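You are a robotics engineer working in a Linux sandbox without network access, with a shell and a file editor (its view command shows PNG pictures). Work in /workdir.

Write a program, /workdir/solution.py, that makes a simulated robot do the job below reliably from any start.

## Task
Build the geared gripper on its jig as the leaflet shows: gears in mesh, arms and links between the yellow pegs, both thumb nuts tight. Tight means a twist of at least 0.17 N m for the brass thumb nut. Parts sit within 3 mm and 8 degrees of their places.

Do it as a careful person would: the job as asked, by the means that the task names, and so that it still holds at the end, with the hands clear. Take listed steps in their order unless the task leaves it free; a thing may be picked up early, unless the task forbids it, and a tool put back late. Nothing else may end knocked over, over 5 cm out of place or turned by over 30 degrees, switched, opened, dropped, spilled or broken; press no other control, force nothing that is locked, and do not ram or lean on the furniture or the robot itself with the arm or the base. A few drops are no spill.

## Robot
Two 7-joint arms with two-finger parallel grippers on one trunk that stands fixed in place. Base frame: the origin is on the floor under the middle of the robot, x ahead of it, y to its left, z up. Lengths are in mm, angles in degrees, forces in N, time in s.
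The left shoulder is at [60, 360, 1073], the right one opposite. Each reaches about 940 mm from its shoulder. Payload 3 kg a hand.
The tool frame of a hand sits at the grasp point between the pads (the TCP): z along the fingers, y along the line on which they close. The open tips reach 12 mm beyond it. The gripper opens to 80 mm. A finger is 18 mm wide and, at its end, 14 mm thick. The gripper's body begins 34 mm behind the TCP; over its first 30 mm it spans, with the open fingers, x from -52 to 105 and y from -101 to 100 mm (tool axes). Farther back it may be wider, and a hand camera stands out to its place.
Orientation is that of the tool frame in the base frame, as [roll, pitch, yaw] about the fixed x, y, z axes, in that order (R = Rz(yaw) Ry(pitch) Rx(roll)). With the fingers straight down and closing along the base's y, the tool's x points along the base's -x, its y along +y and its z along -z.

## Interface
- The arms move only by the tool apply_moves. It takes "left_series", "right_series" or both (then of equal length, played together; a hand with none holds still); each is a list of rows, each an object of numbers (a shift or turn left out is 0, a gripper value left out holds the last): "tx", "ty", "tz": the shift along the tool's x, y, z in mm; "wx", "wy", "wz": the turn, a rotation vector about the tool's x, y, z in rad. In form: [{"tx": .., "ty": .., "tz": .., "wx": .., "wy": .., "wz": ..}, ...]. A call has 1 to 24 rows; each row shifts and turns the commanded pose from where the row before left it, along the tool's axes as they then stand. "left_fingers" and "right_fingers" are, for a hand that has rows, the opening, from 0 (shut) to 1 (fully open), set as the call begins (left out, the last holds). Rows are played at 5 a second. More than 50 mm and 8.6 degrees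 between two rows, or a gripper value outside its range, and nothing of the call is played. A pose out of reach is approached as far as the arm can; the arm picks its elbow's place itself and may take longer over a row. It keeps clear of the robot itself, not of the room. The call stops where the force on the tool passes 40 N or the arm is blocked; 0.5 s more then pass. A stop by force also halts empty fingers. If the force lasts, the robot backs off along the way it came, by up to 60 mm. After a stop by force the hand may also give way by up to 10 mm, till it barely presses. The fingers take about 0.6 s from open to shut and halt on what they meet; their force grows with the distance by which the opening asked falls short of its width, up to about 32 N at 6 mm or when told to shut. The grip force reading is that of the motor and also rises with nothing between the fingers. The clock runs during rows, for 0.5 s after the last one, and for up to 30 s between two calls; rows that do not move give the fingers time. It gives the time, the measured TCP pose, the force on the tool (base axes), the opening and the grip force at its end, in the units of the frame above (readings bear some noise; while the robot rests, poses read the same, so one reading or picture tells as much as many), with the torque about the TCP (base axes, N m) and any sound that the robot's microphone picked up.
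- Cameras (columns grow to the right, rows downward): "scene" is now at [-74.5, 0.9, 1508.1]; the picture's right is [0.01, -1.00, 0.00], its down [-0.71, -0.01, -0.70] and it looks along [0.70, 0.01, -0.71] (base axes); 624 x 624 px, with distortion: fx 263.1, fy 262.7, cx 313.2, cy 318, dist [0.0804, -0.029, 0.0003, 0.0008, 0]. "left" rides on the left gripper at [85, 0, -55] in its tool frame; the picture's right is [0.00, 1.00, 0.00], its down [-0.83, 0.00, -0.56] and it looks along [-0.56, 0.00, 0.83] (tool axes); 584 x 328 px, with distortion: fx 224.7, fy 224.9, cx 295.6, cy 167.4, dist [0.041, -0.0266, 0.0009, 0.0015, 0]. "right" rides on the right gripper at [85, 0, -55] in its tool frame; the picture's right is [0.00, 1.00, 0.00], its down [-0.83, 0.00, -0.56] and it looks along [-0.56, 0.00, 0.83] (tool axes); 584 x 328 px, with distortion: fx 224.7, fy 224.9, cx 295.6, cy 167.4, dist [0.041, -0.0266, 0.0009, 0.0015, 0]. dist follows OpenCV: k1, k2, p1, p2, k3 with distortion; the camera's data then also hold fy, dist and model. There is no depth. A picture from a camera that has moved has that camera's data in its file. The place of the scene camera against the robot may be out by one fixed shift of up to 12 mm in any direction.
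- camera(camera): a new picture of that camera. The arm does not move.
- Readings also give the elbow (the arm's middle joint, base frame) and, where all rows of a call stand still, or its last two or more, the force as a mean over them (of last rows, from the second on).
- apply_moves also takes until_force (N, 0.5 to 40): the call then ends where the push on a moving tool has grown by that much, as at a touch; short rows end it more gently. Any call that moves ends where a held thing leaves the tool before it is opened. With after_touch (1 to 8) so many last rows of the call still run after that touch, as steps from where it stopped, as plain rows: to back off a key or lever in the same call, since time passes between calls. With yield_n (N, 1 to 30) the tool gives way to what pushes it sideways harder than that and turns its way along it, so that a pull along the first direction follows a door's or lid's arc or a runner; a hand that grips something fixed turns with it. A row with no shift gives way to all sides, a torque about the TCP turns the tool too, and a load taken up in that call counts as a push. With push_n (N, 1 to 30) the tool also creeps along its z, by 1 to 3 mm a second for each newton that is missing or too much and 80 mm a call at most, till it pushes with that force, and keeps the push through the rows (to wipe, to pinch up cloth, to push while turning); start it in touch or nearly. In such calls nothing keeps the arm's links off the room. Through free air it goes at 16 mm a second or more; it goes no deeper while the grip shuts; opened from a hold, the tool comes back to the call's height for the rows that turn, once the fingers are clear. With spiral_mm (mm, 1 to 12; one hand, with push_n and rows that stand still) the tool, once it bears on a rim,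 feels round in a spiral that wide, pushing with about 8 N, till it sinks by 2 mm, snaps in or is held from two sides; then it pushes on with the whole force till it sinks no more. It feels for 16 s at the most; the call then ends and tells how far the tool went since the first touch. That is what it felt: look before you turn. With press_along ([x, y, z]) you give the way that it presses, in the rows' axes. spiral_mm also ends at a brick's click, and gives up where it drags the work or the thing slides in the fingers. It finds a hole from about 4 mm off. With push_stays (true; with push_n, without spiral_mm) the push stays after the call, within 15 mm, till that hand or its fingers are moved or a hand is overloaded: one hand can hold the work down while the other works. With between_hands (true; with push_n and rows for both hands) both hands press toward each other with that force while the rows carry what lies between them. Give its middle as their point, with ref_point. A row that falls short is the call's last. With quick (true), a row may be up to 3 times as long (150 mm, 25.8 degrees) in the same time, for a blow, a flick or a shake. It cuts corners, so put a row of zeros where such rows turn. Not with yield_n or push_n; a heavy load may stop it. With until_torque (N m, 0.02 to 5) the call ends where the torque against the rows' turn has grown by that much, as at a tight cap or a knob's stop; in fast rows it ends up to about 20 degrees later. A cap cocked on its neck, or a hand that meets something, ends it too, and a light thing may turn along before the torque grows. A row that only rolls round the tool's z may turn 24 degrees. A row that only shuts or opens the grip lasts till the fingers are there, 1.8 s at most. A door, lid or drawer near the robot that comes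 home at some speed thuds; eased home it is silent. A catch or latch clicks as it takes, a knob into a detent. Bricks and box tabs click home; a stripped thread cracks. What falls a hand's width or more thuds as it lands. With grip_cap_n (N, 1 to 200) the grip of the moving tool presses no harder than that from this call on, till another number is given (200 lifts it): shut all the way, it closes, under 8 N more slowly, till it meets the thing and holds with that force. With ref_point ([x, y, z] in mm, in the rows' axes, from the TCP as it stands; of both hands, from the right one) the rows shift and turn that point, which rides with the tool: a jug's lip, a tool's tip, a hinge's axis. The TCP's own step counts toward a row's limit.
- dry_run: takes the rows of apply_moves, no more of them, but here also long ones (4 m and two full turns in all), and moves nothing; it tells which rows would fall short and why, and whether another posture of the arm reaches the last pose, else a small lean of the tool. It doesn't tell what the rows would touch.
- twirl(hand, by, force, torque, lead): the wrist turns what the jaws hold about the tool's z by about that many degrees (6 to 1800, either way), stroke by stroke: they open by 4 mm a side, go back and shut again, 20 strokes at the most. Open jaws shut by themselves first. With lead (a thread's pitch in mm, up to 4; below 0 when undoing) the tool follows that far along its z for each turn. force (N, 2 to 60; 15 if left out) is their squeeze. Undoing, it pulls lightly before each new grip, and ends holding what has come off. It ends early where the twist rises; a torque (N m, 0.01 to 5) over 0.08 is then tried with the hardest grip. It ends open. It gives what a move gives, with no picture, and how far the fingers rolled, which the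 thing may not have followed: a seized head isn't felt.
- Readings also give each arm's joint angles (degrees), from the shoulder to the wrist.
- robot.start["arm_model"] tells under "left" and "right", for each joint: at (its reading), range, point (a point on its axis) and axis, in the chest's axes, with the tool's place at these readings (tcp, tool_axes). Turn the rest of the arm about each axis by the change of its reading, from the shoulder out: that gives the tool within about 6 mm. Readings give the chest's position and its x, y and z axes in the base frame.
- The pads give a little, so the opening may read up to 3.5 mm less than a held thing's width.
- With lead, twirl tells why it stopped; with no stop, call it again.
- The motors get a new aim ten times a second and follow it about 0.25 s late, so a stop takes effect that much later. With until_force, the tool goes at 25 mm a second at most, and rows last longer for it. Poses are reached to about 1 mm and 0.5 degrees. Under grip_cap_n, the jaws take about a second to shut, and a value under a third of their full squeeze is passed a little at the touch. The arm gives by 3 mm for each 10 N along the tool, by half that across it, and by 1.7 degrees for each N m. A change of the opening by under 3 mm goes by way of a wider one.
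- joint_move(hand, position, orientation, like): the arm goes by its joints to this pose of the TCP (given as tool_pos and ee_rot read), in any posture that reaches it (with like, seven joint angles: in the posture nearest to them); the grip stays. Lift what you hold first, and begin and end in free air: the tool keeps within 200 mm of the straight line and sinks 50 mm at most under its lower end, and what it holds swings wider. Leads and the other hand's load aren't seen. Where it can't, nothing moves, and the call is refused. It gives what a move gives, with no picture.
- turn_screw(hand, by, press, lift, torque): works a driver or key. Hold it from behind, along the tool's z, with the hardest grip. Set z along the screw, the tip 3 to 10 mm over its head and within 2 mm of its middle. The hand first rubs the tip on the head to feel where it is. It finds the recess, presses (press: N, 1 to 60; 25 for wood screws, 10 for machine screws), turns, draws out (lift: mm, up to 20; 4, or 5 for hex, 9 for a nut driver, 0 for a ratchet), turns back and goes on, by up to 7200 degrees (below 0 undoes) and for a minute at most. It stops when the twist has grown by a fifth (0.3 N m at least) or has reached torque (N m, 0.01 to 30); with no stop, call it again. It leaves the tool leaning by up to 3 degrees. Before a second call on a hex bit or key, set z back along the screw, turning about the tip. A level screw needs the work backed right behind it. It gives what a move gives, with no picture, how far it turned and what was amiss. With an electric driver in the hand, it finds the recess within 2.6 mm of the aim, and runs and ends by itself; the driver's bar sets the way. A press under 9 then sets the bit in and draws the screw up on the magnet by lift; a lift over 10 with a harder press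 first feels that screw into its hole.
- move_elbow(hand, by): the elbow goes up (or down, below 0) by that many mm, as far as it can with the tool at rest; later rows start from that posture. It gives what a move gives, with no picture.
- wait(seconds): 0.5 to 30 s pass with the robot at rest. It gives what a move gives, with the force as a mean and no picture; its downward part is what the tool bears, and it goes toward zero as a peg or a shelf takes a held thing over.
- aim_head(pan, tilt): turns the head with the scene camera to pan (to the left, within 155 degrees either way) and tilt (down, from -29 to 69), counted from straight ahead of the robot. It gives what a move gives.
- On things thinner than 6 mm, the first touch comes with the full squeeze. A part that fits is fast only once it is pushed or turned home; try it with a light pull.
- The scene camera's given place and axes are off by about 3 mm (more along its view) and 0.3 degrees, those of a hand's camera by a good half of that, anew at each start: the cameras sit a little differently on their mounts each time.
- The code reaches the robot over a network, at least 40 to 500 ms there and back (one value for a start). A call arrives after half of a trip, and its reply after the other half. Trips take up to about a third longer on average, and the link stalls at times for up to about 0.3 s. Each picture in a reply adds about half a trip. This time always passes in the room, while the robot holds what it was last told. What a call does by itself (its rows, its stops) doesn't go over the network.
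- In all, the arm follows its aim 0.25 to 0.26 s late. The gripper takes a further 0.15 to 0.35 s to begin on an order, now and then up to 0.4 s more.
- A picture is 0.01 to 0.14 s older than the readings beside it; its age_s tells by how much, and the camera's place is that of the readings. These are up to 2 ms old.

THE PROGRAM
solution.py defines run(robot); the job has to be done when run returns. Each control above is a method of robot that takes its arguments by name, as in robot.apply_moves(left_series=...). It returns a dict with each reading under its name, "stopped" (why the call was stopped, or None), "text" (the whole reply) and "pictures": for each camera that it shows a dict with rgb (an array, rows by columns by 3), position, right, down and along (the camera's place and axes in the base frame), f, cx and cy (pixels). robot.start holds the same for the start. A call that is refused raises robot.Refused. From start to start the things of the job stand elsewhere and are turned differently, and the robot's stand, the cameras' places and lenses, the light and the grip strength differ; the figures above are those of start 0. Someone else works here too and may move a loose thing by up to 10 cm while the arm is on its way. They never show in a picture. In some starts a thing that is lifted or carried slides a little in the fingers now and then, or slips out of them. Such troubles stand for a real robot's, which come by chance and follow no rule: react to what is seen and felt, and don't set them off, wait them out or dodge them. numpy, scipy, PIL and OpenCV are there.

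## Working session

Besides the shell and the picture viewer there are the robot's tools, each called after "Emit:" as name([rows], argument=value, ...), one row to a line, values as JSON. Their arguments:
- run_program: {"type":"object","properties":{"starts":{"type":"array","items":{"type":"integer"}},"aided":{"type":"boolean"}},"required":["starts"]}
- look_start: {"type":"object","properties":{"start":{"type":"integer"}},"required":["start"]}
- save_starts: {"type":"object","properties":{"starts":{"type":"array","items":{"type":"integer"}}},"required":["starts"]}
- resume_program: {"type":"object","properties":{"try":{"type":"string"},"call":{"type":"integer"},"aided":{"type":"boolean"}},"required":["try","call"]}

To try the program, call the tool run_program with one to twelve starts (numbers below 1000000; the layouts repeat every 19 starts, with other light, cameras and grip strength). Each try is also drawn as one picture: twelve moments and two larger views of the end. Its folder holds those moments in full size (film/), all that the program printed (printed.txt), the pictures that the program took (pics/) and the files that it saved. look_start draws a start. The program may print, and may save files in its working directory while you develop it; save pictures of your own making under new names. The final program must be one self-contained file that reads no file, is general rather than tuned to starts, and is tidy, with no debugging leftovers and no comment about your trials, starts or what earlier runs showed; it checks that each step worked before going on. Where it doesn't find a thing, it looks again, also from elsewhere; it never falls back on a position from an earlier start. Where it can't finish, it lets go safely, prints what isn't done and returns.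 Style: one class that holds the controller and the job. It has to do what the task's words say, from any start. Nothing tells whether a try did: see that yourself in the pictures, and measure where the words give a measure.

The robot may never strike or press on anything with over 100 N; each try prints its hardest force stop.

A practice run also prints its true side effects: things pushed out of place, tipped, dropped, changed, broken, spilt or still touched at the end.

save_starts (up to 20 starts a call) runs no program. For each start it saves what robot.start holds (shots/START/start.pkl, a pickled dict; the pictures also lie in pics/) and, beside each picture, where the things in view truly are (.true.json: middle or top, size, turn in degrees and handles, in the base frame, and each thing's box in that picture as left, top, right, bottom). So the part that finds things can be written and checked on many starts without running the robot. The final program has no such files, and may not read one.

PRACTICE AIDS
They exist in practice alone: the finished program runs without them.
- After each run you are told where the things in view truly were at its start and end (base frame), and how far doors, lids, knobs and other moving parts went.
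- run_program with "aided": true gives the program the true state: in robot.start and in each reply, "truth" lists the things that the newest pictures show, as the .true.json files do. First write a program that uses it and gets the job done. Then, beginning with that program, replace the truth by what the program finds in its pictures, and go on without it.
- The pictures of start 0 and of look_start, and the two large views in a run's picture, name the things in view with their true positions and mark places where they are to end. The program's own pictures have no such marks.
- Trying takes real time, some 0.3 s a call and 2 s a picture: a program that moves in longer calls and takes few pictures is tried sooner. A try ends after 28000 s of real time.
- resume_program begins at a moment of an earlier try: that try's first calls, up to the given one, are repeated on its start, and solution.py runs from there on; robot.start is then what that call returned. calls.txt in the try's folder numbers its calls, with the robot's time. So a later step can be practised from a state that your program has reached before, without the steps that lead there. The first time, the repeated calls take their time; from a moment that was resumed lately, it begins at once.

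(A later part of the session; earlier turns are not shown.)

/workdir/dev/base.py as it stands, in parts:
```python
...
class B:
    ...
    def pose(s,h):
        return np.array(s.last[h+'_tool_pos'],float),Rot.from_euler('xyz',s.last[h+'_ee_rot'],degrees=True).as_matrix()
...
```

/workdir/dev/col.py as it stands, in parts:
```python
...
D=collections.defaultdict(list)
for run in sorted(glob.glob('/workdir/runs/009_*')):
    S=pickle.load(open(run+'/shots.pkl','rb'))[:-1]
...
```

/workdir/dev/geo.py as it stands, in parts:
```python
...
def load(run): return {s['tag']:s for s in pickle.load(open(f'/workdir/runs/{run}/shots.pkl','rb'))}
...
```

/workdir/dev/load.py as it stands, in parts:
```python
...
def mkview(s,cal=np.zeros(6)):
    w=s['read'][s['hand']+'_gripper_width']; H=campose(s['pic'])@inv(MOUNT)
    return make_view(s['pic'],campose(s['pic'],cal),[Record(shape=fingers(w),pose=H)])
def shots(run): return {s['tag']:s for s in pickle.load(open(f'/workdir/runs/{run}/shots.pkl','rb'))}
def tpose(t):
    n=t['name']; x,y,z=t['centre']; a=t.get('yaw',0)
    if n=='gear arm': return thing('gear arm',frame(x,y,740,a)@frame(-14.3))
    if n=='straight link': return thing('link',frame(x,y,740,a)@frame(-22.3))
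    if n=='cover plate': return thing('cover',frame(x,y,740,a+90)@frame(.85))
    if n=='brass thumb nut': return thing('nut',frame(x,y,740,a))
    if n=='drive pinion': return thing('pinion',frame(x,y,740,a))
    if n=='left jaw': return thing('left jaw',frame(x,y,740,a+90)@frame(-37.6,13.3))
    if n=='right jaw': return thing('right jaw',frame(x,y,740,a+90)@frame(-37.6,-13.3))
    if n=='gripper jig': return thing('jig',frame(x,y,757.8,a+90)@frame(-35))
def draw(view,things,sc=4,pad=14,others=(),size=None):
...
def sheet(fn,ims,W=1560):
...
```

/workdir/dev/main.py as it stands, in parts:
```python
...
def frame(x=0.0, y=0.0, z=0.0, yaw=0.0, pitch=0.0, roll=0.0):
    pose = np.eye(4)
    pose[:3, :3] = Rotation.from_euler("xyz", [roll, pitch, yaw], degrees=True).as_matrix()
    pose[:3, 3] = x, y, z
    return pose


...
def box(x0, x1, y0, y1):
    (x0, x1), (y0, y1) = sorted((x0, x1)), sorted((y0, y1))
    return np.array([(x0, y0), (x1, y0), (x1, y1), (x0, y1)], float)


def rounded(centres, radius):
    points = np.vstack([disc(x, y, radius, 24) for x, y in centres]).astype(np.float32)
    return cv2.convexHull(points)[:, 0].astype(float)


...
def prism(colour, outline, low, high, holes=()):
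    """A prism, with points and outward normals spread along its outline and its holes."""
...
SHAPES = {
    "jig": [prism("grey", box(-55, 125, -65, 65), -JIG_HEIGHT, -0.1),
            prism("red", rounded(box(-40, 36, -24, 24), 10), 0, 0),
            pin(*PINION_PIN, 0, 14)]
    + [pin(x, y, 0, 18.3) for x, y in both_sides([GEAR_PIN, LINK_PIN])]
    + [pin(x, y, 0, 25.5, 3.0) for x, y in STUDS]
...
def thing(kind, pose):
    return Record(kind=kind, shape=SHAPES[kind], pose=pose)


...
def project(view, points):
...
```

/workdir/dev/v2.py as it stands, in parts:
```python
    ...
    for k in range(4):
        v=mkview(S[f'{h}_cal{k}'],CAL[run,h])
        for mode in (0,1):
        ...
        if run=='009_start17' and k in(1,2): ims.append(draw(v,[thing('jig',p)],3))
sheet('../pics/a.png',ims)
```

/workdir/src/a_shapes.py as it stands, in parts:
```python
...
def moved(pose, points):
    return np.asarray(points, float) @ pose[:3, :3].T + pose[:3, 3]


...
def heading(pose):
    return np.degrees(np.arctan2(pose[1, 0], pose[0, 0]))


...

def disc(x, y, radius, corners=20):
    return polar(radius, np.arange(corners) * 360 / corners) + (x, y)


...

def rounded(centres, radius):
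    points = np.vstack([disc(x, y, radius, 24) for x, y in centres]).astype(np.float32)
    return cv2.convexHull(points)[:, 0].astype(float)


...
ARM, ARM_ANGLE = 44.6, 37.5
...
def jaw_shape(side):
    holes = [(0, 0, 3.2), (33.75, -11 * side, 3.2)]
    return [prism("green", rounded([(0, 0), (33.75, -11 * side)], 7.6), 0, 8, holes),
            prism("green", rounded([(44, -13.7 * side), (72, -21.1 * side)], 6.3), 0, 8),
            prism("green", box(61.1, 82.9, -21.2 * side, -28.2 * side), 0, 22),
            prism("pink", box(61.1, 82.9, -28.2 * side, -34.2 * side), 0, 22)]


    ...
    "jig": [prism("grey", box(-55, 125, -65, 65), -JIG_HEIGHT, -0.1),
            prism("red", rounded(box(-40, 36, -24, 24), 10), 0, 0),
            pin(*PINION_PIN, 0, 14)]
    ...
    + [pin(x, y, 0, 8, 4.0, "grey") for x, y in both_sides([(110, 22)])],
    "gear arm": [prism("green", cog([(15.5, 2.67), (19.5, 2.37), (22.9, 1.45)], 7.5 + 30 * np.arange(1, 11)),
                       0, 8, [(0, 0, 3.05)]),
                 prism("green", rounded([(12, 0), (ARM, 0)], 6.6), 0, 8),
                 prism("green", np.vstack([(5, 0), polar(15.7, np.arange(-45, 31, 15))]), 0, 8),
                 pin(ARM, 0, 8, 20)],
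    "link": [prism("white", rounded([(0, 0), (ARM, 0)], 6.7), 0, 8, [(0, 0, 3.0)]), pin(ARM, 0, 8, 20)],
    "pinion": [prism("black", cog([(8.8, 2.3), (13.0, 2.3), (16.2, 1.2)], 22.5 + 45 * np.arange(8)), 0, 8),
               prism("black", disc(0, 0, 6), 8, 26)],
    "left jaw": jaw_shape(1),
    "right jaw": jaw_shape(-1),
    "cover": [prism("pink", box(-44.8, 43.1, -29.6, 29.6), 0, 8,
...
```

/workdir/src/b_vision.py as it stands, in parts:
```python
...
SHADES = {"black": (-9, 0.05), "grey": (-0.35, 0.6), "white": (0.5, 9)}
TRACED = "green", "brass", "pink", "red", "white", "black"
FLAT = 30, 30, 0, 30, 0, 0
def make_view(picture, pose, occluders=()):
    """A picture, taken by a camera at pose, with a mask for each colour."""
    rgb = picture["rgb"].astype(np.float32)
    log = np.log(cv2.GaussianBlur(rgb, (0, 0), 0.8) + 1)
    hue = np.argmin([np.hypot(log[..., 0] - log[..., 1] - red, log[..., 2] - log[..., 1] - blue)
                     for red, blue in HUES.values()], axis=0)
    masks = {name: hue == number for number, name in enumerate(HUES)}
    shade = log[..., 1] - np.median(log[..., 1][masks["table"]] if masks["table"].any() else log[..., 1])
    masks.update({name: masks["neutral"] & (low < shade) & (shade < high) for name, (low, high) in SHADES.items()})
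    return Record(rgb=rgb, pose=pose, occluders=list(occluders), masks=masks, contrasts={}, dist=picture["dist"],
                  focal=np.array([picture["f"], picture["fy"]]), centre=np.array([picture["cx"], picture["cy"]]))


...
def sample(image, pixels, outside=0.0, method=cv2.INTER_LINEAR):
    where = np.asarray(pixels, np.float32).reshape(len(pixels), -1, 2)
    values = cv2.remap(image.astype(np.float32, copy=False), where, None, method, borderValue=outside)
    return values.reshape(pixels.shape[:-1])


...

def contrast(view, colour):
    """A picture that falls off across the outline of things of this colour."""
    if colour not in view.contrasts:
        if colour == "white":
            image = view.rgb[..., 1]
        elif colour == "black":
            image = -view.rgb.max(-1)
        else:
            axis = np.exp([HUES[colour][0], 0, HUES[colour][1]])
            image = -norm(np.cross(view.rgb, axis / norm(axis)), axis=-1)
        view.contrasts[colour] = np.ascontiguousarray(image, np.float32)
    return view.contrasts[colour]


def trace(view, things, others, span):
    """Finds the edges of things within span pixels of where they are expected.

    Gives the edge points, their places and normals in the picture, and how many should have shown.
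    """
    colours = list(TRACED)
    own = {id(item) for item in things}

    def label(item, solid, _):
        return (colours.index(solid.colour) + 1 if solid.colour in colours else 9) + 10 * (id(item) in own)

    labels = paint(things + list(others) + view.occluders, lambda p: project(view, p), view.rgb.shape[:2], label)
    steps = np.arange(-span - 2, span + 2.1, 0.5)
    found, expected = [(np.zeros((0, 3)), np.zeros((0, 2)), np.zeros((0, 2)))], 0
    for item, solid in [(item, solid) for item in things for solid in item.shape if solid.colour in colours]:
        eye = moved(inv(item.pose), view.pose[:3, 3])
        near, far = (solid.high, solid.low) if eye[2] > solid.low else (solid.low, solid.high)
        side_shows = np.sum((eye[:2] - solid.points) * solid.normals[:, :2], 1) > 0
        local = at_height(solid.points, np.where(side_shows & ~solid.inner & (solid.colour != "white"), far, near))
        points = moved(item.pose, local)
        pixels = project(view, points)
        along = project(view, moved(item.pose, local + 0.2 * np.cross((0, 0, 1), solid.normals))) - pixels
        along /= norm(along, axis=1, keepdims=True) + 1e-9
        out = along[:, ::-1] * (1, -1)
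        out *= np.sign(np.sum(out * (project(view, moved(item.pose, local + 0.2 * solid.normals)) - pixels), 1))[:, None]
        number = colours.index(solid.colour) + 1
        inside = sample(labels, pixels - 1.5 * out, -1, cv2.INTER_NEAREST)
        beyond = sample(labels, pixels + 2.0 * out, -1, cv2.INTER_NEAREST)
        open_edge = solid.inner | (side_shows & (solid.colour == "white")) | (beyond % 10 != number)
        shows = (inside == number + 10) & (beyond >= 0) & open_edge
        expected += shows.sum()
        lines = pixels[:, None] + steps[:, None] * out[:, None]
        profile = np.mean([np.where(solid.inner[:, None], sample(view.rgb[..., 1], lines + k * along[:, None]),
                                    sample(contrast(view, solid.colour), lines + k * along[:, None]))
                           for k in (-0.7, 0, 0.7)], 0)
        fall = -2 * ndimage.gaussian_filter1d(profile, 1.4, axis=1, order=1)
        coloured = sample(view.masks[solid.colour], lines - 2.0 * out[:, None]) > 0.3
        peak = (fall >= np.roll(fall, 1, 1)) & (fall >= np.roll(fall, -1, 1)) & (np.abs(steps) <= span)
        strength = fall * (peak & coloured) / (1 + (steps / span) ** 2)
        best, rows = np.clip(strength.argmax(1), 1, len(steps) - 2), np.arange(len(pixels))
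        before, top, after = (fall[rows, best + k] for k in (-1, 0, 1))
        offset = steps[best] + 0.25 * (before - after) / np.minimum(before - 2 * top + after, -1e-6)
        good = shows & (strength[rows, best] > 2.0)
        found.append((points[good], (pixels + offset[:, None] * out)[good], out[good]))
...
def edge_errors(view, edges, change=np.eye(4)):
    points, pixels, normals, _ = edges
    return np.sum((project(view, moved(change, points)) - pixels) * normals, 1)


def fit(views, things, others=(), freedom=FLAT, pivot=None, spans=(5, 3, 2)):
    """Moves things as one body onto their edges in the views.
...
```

View /workdir/pics/a.png

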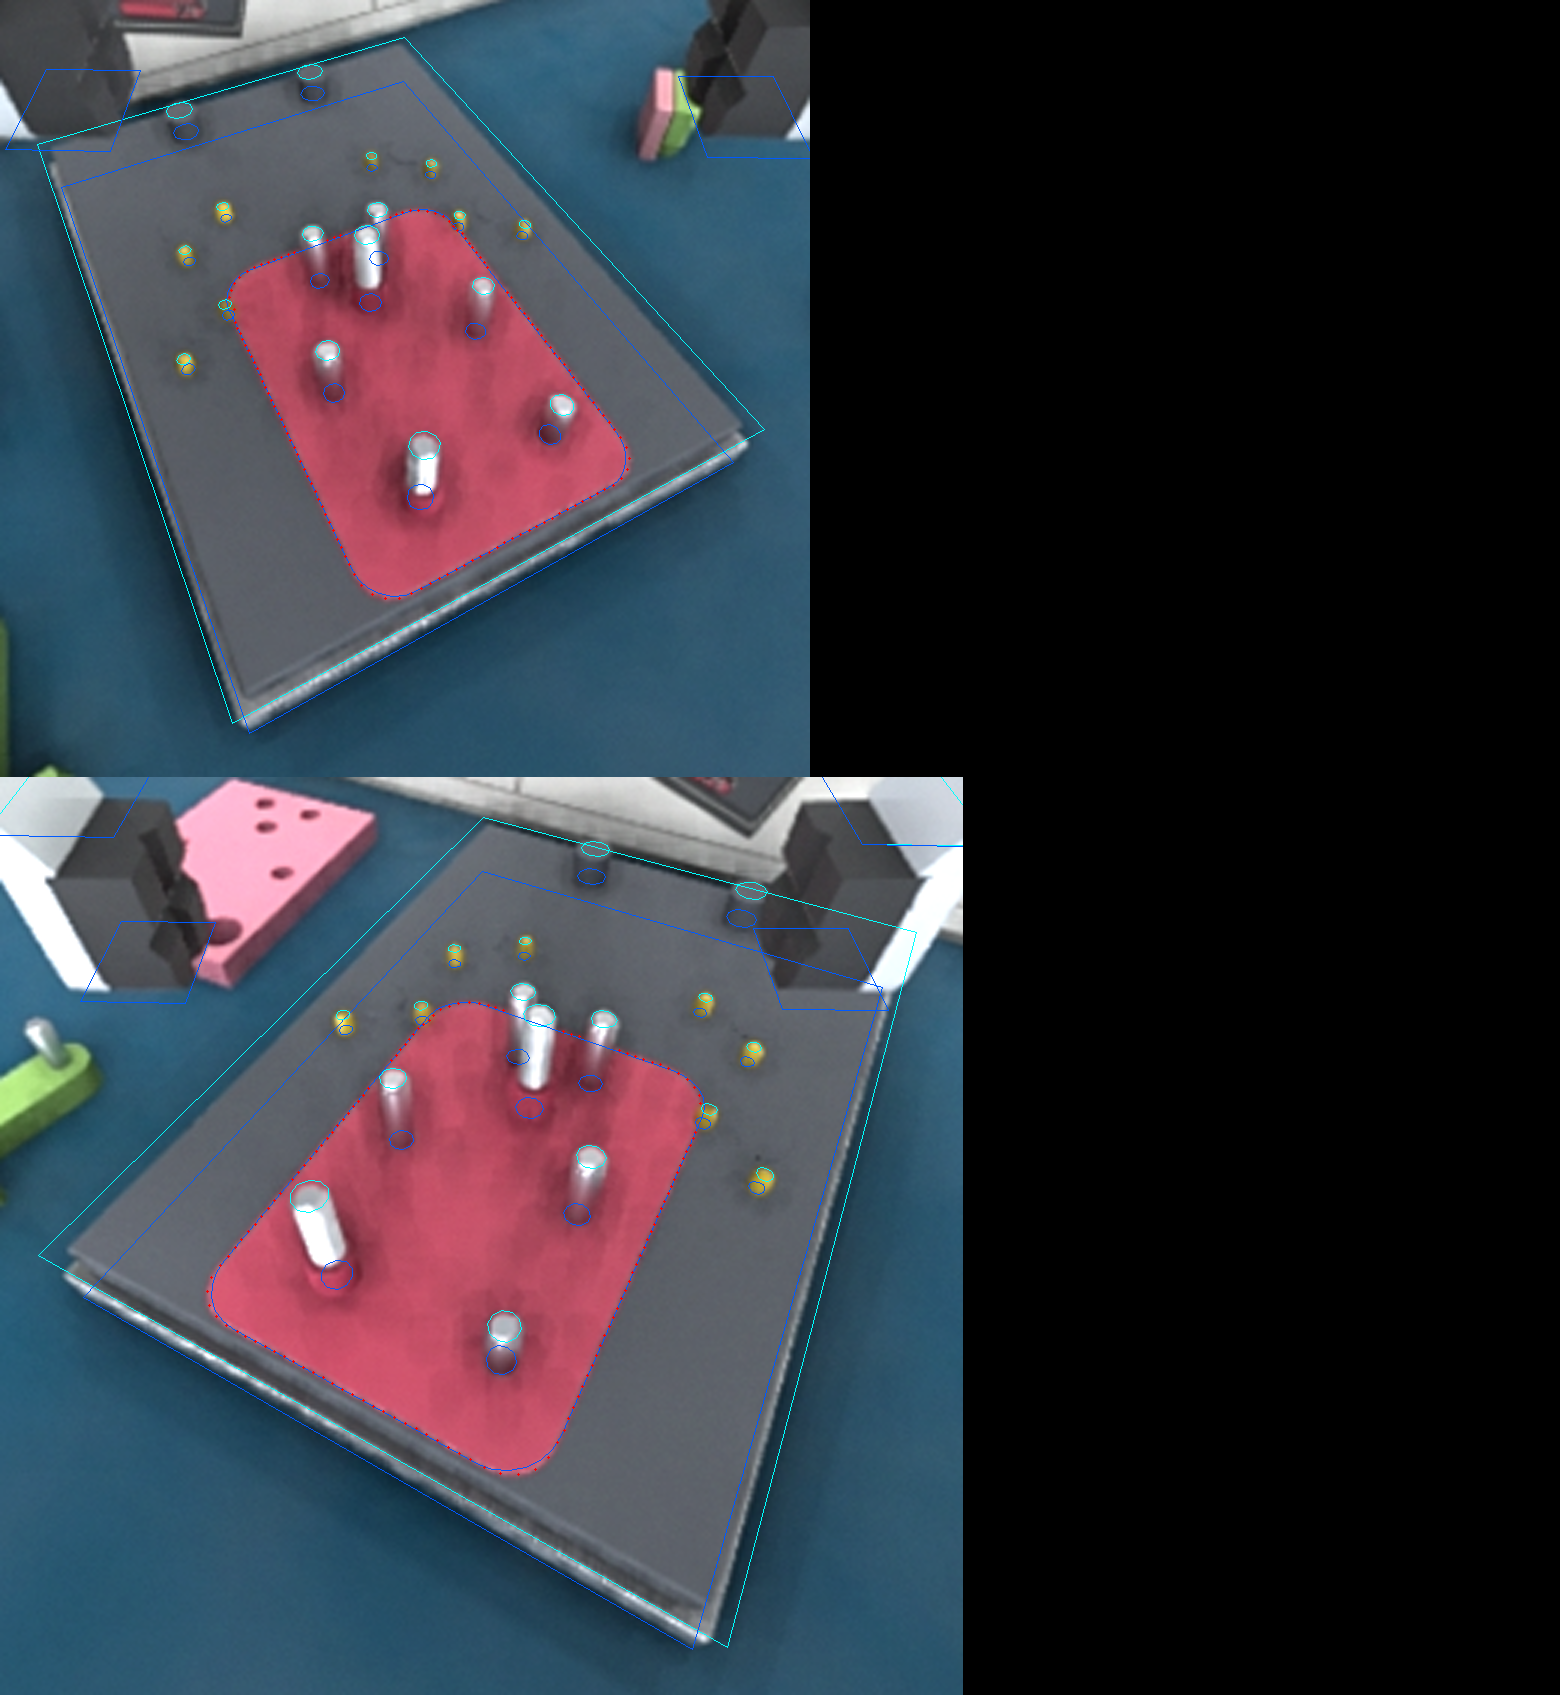

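```bash
cd /workdir/dev; python3 - <<'EOF'
s=open('/workdir/src/b_vision.py').read()
s=s.replace('''        elif colour == "black":''','''        elif colour == "red":
            image = view.rgb[..., 0] - view.rgb[..., 1]
        elif colour == "black":''')
open('/workdir/src/b_vision.py','w').write(s)
EOF
cat > v1.py <<'EOF'
from load import *
CAL={}
def plate(p): 
    SHAPES['jig'][1]=prism('red',rounded(box(p[0]+p[3],p[1]-p[3],-p[2]+p[3],p[2]-p[3]),p[3]),0,0)
for par in ([-50,46,34,10],[-50,46,34,9],[-50,46,34,8],[-50,46,34,7]):
  plate(par); tot=[]
  for run in sorted(glob.glob('/workdir/runs/009_*')):
    S=shots(run.split('/')[-1])
    J=[tpose(t) for s in S.values() for t in s.get('truth',[]) if t['name']=='gripper jig'][0]
    for h in ('left','right'):
        t0=time.time()
        V=[mkview(S[f'{h}_cal{k}']) for k in range(4)]+[mkview(S[f'{h}_sur0'])]; P0=[v.pose for v in V]
        start=[fit([v],[J],spans=(8,4,2))[0] for v in V]
        x=np.zeros(9)
        for it in range(3):
            if it==0: cur=start
            else: cur=[J.pose@frame(x[6],x[7],0,x[8])]*5
            E=[trace(v,[thing('jig',p)],(),2) for v,p in zip(V,cur)]
            def res(x):
                for v,p in zip(V,P0): v.pose=p@frame(*x[:6])
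                return np.concatenate([edge_errors(v,e,J.pose@frame(x[6],x[7],0,x[8])@inv(c)) for v,e,c in zip(V,E,cur)]+[x[:6]/[3,3,3,.3,.3,.3]*.3])
            o=least_squares(res,x,loss='cauchy',f_scale=.4); x=o.x; r=res(x)
        tot.append(np.mean(np.minimum(abs(r),.6)))
        if par[3]==8: print(run[-7:],h,x,'med',np.median(np.abs(r)).round(2),len(r),sum(e[3] for e in E),round(time.time()-t0,1)); CAL[run.split('/')[-1],h]=x[:6]
  print(par,np.mean(tot))
pickle.dump(CAL,open('cal.pkl','wb'))
EOF
python3 v1.py
```

```text
[-50, 46, 34, 10] 0.18274705471839067
[-50, 46, 34, 9] 0.17440730828617393
start10 left [ 0.75 -0.26 -0.31 -0.1   0.09 -0.27  0.02 -0.12 -0.02] med 0.13 707 719 1.0
start10 right [ 1.06 -0.15 -1.66 -0.2   0.29 -0.45 -0.62  0.02 -0.08] med 0.1 700 711 1.1
start13 left [-0.77  0.47 -1.4   0.07 -0.22 -0.12  0.04  0.58  0.05] med 0.13 628 717 1.2
start13 right [-1.1  -1.43 -1.36  0.24  0.26 -0.13 -0.27 -0.43 -0.06] med 0.11 695 713 1.4
start17 left [ 0.97 -0.12 -0.62 -0.01  0.07  0.08 -0.67 -0.56 -0.05] med 0.09 679 714 1.3
start17 right [ 1.02 -0.48  7.2   0.12  0.38 -0.05  0.24 -0.63 -0.15] med 0.1 684 710 1.2
_start2 left [-0.29  0.13 -0.33  0.01 -0.01 -0.26 -0.29  0.29  0.05] med 0.1 690 717 1.2
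_start2 right [-1.72  0.23  0.01  0.4   0.09 -0.32 -0.64 -0.79 -0.32] med 0.1 698 710 0.9
_start4 left [ 0.13  2.03  2.22  0.11  0.28 -0.12 -0.94 -0.32 -0.02] med 0.12 643 721 1.2
_start4 right [ 0.69  0.64 -0.23  0.1   0.07 -0.08 -0.03 -0.8  -0.07] med 0.12 683 703 0.9
_start5 left [ 0.61 -0.76 -1.83 -0.06  0.11 -0.37 -0.64 -0.93  0.04] med 0.1 697 720 0.8
_start5 right [ 1.39 -0.23 -1.83  0.1   0.04 -0.23  0.28 -0.17 -0.09] med 0.14 692 709 1.0
_start6 left [-0.18  1.14  0.52  0.08  0.03 -0.18 -0.7  -0.43  0.03] med 0.11 704 717 1.2
_start6 right [ 1.45 -0.76  1.6   0.29 -0.07 -0.33  0.31 -0.79 -0.06] med 0.19 695 710 1.4
_start9 left [-0.01  0.13  1.01 -0.37  0.27 -0.32  0.2   0.46  0.35] med 0.13 620 720 1.3
_start9 right [-1.03 -0.26  1.36  0.21 -0.02 -0.42 -0.77 -0.16 -0.05] med 0.09 693 711 1.3
[-50, 46, 34, 8] 0.17132040015749267
[-50, 46, 34, 7] 0.19943437404893227
```

```bash
cd /workdir/dev; sed -i 's/rounded(box(-40, 36, -24, 24), 10)/rounded(box(-41.5, 37.5, -25.5, 25.5), 8.5)/' ../src/a_shapes.py; cat > v3.py <<'EOF'
from load import *
import collections
CAL=pickle.load(open('cal.pkl','rb')); OBS=collections.defaultdict(list); ST=collections.defaultdict(list); POS=collections.defaultdict(list)
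for run in sorted(glob.glob('/workdir/runs/009_*')):
    run=run.split('/')[-1]; S=shots(run)
    for tag,s in S.items():
        if 'part' not in tag and 'cal' not in tag: continue
        v=mkview(s,CAL[run,s['hand']]); T=[t for t in map(tpose,s['truth']) if t]
        for t in T:
            if t.kind=='pinion': t.pose=t.pose@frame(yaw=PH if (PH:=22.5) else 0)
            c=moved(t.pose,np.array([20.,0,0]) if t.kind in('gear arm','link','left jaw','right jaw') else np.zeros(3)); u=project(v,c)
            if norm(c-v.pose[:3,3])>210 or not(70<u[0]<514 and 30<u[1]<235): continue
            oth=[o for o in T if o is not t]
            p,q=fit([v],[t],oth,spans=(6,3,2,2)); e=trace(v,[thing(t.kind,p)],oth,2.5)
            if e[3]<30: continue
            r=edge_errors(v,e); d=inv(t.pose)@p
            ST[t.kind].append([q,r.mean(),1.48*np.median(abs(r-np.median(r))),d[0,3],d[1,3],heading(d)])
            POS[run,t.kind,tuple(t.pose[:2,3].round()),s['hand']].append([*p[:2,3],heading(d)])
            # back-project found pixel on the plane of its point
            loc=moved(inv(p),e[0]); Jx=(project(v,moved(p,loc+[.1,0,0]))-project(v,e[0]))/.1; Jy=(project(v,moved(p,loc+[0,.1,0]))-project(v,e[0]))/.1
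            dd=np.linalg.solve(np.stack([Jx,Jy],-1),(e[1]-project(v,e[0]))[...,None])[...,0]
            OBS[t.kind].append(np.c_[loc[:,:2]+dd,loc[:,2]])
ims=[]
for k in SHAPES:
    a=np.array(ST[k]); sp=[np.std(v,0,ddof=1) for kk,v in POS.items() if kk[1]==k and len(v)>1]
    print(k,len(a),'q',np.percentile(a[:,0],[5,50]),'mean,sd',np.median(a[:,1:3],0),'vs truth',np.median(a[:,3:],0),'spread',np.median(sp,0),np.max(sp,0))
    P=np.vstack(OBS[k]); sc=6 if k in('jig','cover') else 8 if k not in('nut','pinion') else 12; lo=P[:,:2].min(0)-3; hi=P[:,:2].max(0)+3
    im=np.zeros((int((hi[1]-lo[1])*sc),int((hi[0]-lo[0])*sc),3),np.uint8)
    for s in SHAPES[k]:
        for r in s.rings: cv2.polylines(im,[np.round((r-lo)*sc).astype(np.int32)],True,(90,90,255),1)
    for p in P:
        q=np.round((p[:2]-lo)*sc).astype(int); im[q[1],q[0]]=(255,255,0) if p[2]>5 else (255,80,80)
    ims.append(im[::-1])
sheet('../pics/a.png',ims)
EOF
python3 v3.py
```

```text
jig 55 q [0.66 0.89] mean,sd [0.08 0.1 ] vs truth [-0.29 -0.33 -0.03] spread [0.08 0.06 0.05] [0.28 0.19 0.14]
gear arm 37 q [0.43 0.59] mean,sd [-0.27  0.67] vs truth [ 0.3   0.12 -0.2 ] spread [0.29 0.11 0.78] [0.71 0.88 1.69]
link 60 q [0.87 0.96] mean,sd [0.11 0.14] vs truth [-0.06  0.04 -0.11] spread [0.22 0.21 0.08] [0.45 0.61 0.52]
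pinion 17 q [0.12 0.28] mean,sd [0.18 0.61] vs truth [ 0.4  -0.19  3.98] spread [ 1.34  1.18 12.48] [ 2.44  2.66 22.48]
left jaw 23 q [0.46 0.6 ] mean,sd [-0.03  0.74] vs truth [-0.43 -0.18 -0.27] spread [0.24 0.21 0.26] [1.37 0.89 0.98]
right jaw 20 q [0.42 0.57] mean,sd [-0.01  0.78] vs truth [-0.59 -0.18  0.38] spread [0.16 0.41 0.42] [0.47 0.68 1.38]
cover 22 q [0.49 0.65] mean,sd [-0.52  0.58] vs truth [-0.16 -0.12 -0.  ] spread [0.19 0.12 0.04] [0.54 0.41 0.21]
nut 35 q [0.55 0.64] mean,sd [0.43 0.53] vs truth [ 0.19 -0.16 -0.22] spread [0.19 0.08 6.49] [ 0.5   0.44 42.25]
```

View /workdir/pics/a.png

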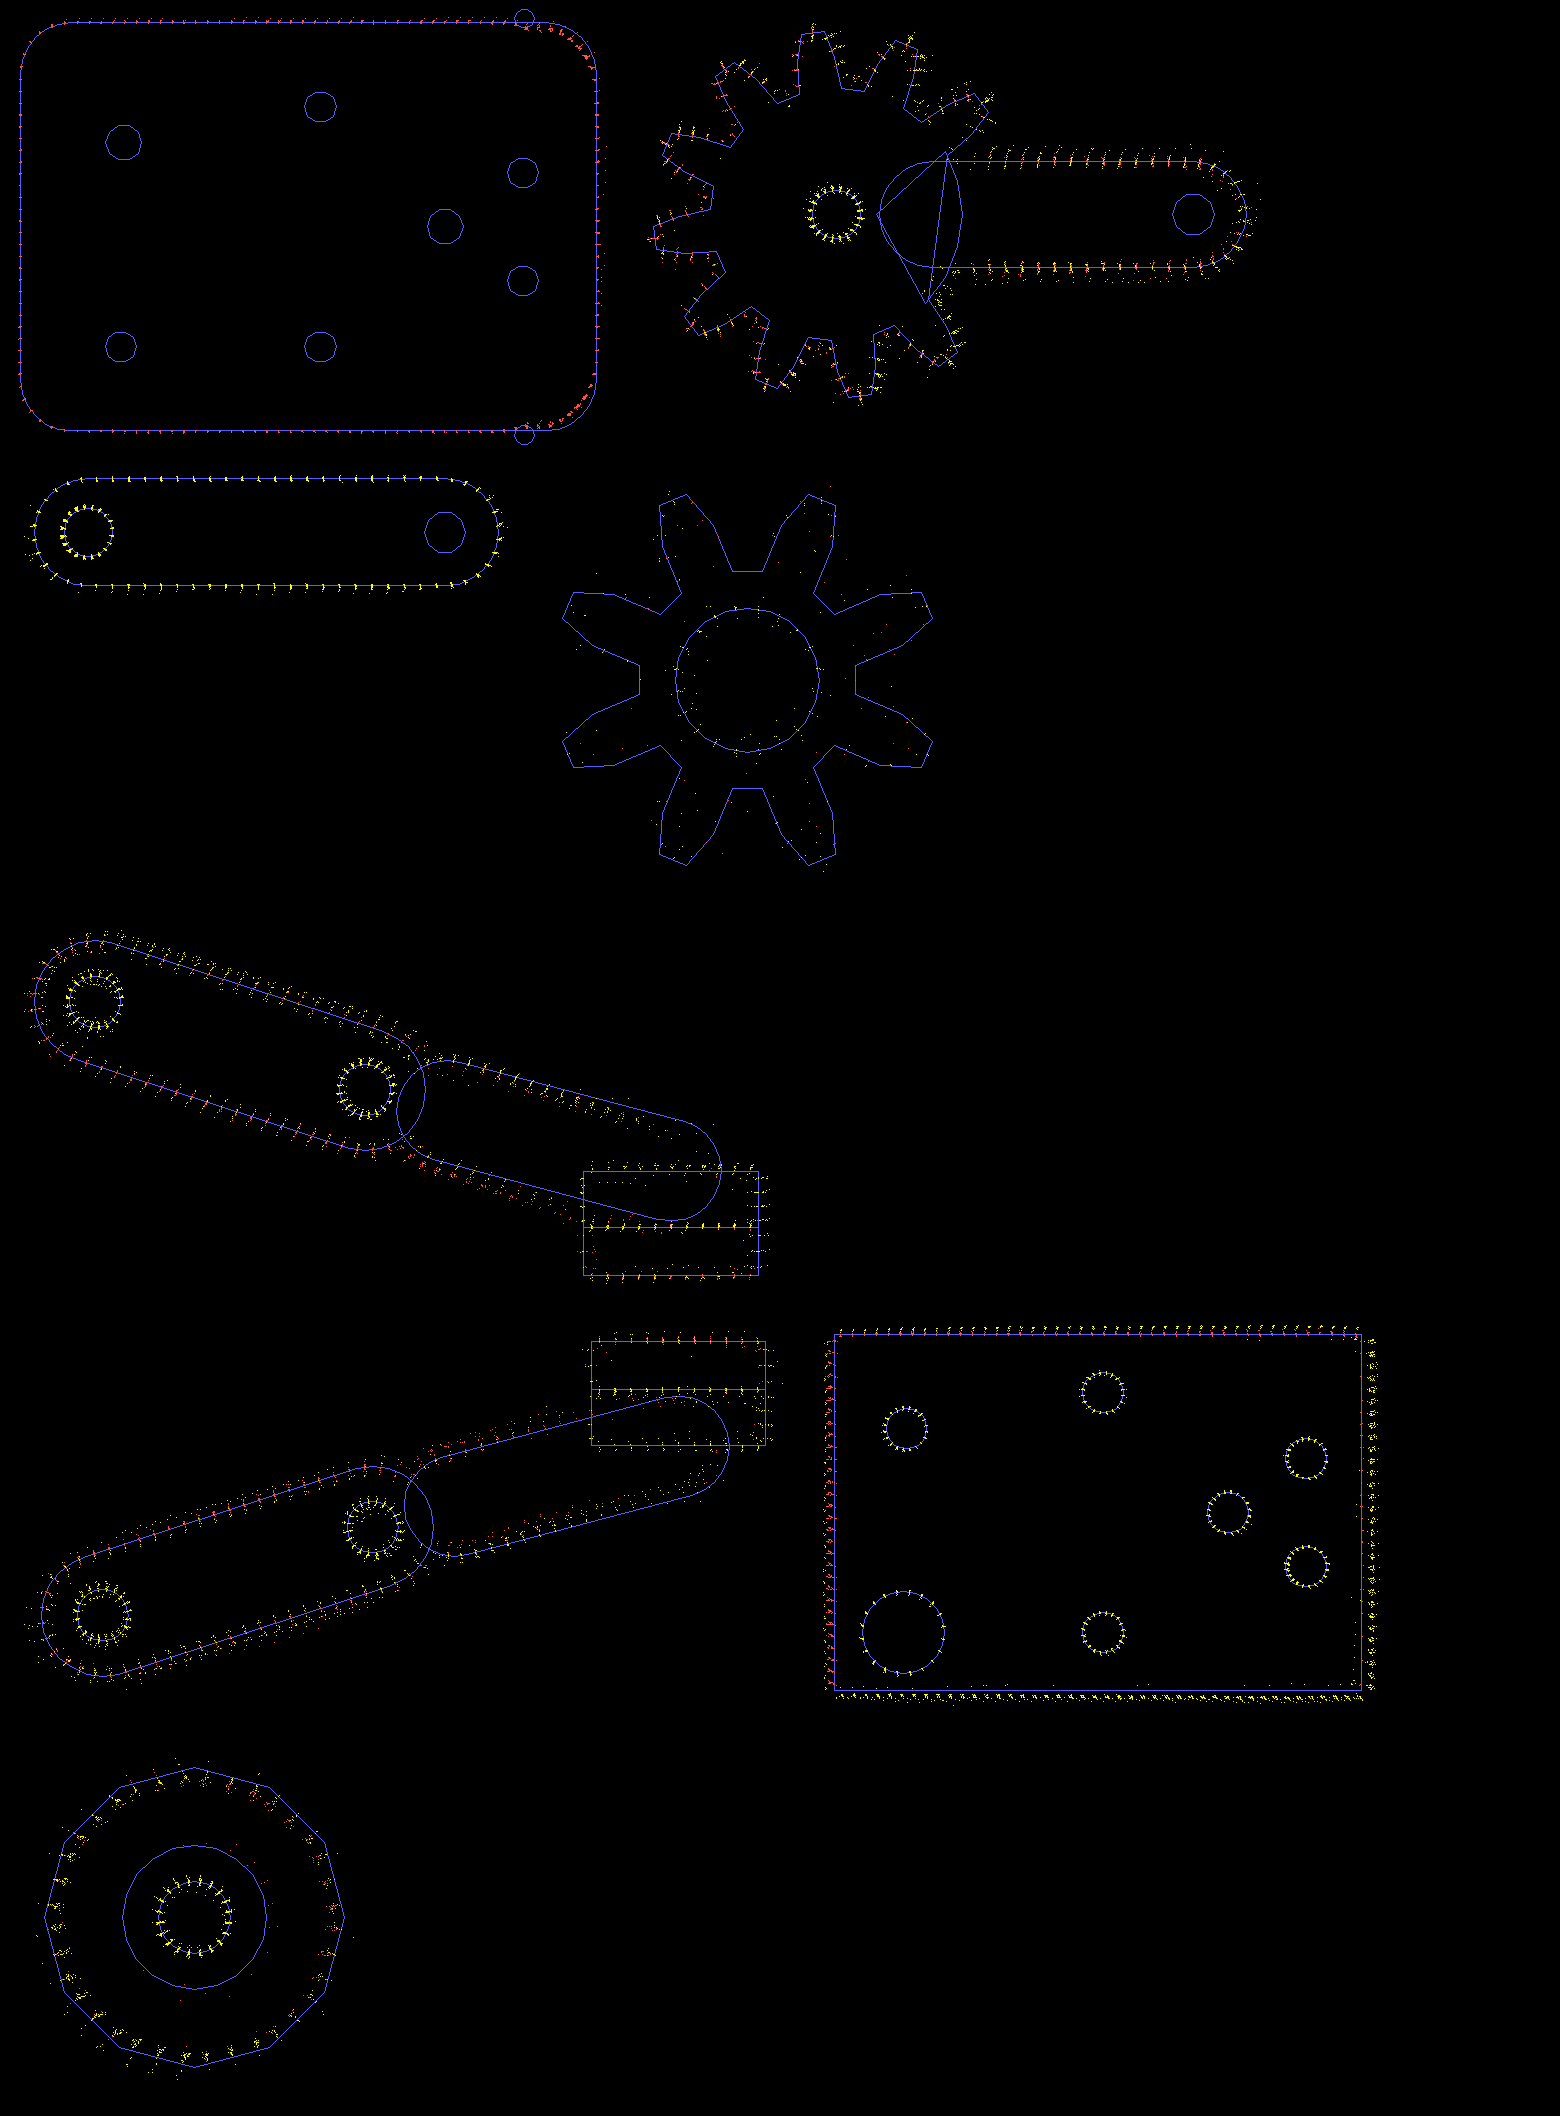

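```bash
cd /workdir/dev; python3 - <<'EOF'
s=open('/workdir/src/b_vision.py').read()
a=s.index('def contrast('); b=s.index('def trace(')
s=s[:a]+s[b:]
s=s.replace('TRACED = "green", "brass", "pink", "red", "white", "black"','''# Weights of red, green and blue that fall off across the upper edge of a thing of this colour.
CONTRASTS = {"green": (0, 1, 0), "brass": (1, 0, 0), "pink": (0.6, 0, 0.4), "red": (1, -1, 0),
             "white": (0, 1, 0), "black": (0, -0.5, -0.5)}''')
s=s.replace('colours = list(TRACED)','colours = list(CONTRASTS)').replace(' contrasts={},','')
s=s.replace('''side_shows & ~solid.inner & (solid.colour != "white"), far''','''side_shows & (solid.colour == "black"), far''')
s=s.replace('''(side_shows & (solid.colour == "white"))''','''(side_shows & (solid.colour != "black"))''')
s=s.replace('''        profile = np.mean([np.where(solid.inner[:, None], sample(view.rgb[..., 1], lines + k * along[:, None]),
                                    sample(contrast(view, solid.colour), lines + k * along[:, None]))
                           for k in (-0.7, 0, 0.7)], 0)
''','''        contrast = view.rgb @ np.float32(CONTRASTS[solid.colour])
        profile = np.mean([sample(contrast, lines + k * along[:, None]) for k in (-0.7, 0, 0.7)], 0)
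''')
open('/workdir/src/b_vision.py','w').write(s)
s=open('/workdir/src/a_shapes.py').read()
s=s.replace('''prism("red", rounded(box(-41.5, 37.5, -25.5, 25.5), 8.5), 0, 0)''','''prism("red", hull(*[disc(-42, y, 8) for y in (26, -26)], *[disc(34, y, 12) for y in (22, -22)]), 0, 0)''')
s=s.replace('''def rounded(centres, radius):
    points = np.vstack([disc(x, y, radius, 24) for x, y in centres]).astype(np.float32)
    return cv2.convexHull(points)[:, 0].astype(float)
''','''def hull(*outlines):
    return cv2.convexHull(np.vstack(outlines).astype(np.float32))[:, 0].astype(float)


def bar(start, end, radius):
    return hull(disc(*start, radius), disc(*end, radius))
''').replace('corners=20','corners=24')
s=s.replace('rounded([(0, 0), (33.75, -11 * side)], 7.6)','bar((0, 0), (33.75, -11 * side), 7.6)').replace('rounded([(44, -13.7 * side), (72, -21.1 * side)], 6.3)','bar((44, -14.3 * side), (72, -23.5 * side), 6.3)').replace('rounded([(12, 0), (ARM, 0)], 6.6)','bar((12, 0), (ARM, 0), 6.6)').replace('rounded([(0, 0), (ARM, 0)], 6.7)','bar((0, 0), (ARM, 0), 6.7)')
open('/workdir/src/a_shapes.py','w').write(s)
EOF
sed -i 's/PH:=22.5/PH:=0/' v3.py; python3 - <<'EOF'
s=open('/workdir/dev/v1.py').read()
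s=s.replace("for par in ([-50,46,34,10],[-50,46,34,9],[-50,46,34,8],[-50,46,34,7]):\n  plate(par); tot=[]","for par in ([0,0,0,8],):\n  tot=[]")
open('/workdir/dev/v1.py','w').write(s)
EOF
python3 v1.py; python3 v3.py
```

```text
start10 left [ 0.79 -0.16 -0.26 -0.12  0.08 -0.23  0.04 -0.11  0.  ] med 0.11 731 740 1.5
start10 right [ 1.05 -0.04 -1.63 -0.2   0.29 -0.41 -0.62  0.03 -0.05] med 0.09 726 734 2.2
start13 left [-0.76  0.59 -1.34  0.06 -0.23 -0.08  0.07  0.56  0.04] med 0.11 649 740 1.3
start13 right [-1.13 -1.33 -1.32  0.23  0.26 -0.09 -0.26 -0.44 -0.04] med 0.1 717 732 1.2
start17 left [ 0.99 -0.06 -0.55 -0.01  0.06  0.1  -0.64 -0.56 -0.05] med 0.08 702 732 1.3
start17 right [ 1.04 -0.38  7.21  0.11  0.37 -0.02  0.25 -0.63 -0.14] med 0.1 710 735 1.4
_start2 left [-0.28  0.19 -0.27 -0.   -0.01 -0.23 -0.27  0.29  0.05] med 0.09 714 741 1.2
_start2 right [-1.73  0.31  0.03  0.41  0.09 -0.29 -0.63 -0.79 -0.32] med 0.09 721 731 1.2
_start4 left [ 0.13  2.11  2.28  0.09  0.28 -0.09 -0.91 -0.32 -0.01] med 0.09 667 739 1.4
_start4 right [ 0.65  0.74 -0.16  0.1   0.08 -0.04 -0.03 -0.81 -0.05] med 0.11 705 721 1.1
_start5 left [ 0.62 -0.71 -1.76 -0.06  0.11 -0.36 -0.6  -0.93  0.04] med 0.1 718 738 1.6
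_start5 right [ 1.38 -0.13 -1.8   0.1   0.04 -0.19  0.29 -0.17 -0.07] med 0.11 709 726 1.1
_start6 left [-0.15  1.24  0.58  0.06  0.03 -0.14 -0.67 -0.42  0.05] med 0.09 725 736 1.2
_start6 right [ 1.37 -0.53  1.69  0.3  -0.05 -0.24  0.32 -0.79 -0.03] med 0.17 718 731 1.4
_start9 left [-0.04  0.21  1.09 -0.37  0.27 -0.3   0.26  0.43  0.35] med 0.12 641 736 1.0
_start9 right [-1.02 -0.2   1.39  0.22 -0.02 -0.39 -0.77 -0.16 -0.05] med 0.08 715 726 1.1
[0, 0, 0, 8] 0.13068576380720326
jig 55 q [0.69 0.95] mean,sd [0.   0.09] vs truth [-0.25 -0.32 -0.02] spread [0.08 0.06 0.06] [0.25 0.19 0.12]
gear arm 38 q [0.77 0.85] mean,sd [-0.03  0.2 ] vs truth [0.26 0.27 0.01] spread [0.12 0.12 0.02] [0.58 0.46 0.11]
link 60 q [0.87 0.97] mean,sd [0.12 0.14] vs truth [-0.03  0.04 -0.08] spread [0.24 0.23 0.08] [0.47 0.63 0.42]
pinion 17 q [0.25 0.4 ] mean,sd [0.4  0.47] vs truth [ 0.92 -0.15  0.61] spread [0.32 0.98 1.36] [1.29 1.38 4.12]
left jaw 23 q [0.66 0.77] mean,sd [0.14 0.49] vs truth [-0.27 -0.09 -0.28] spread [0.14 0.2  0.16] [0.64 0.58 0.35]
right jaw 20 q [0.63 0.76] mean,sd [0.16 0.42] vs truth [-0.6  -0.03  0.42] spread [0.11 0.29 0.2 ] [0.42 0.52 0.49]
cover 22 q [0.95 1.  ] mean,sd [-0.03  0.18] vs truth [-0.26 -0.06 -0.01] spread [0.16 0.14 0.03] [0.53 0.42 0.07]
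nut 36 q [0.7  0.83] mean,sd [-0.18  0.31] vs truth [ 0.22 -0.15 -0.14] spread [0.2  0.11 0.38] [0.54 0.33 0.78]
```

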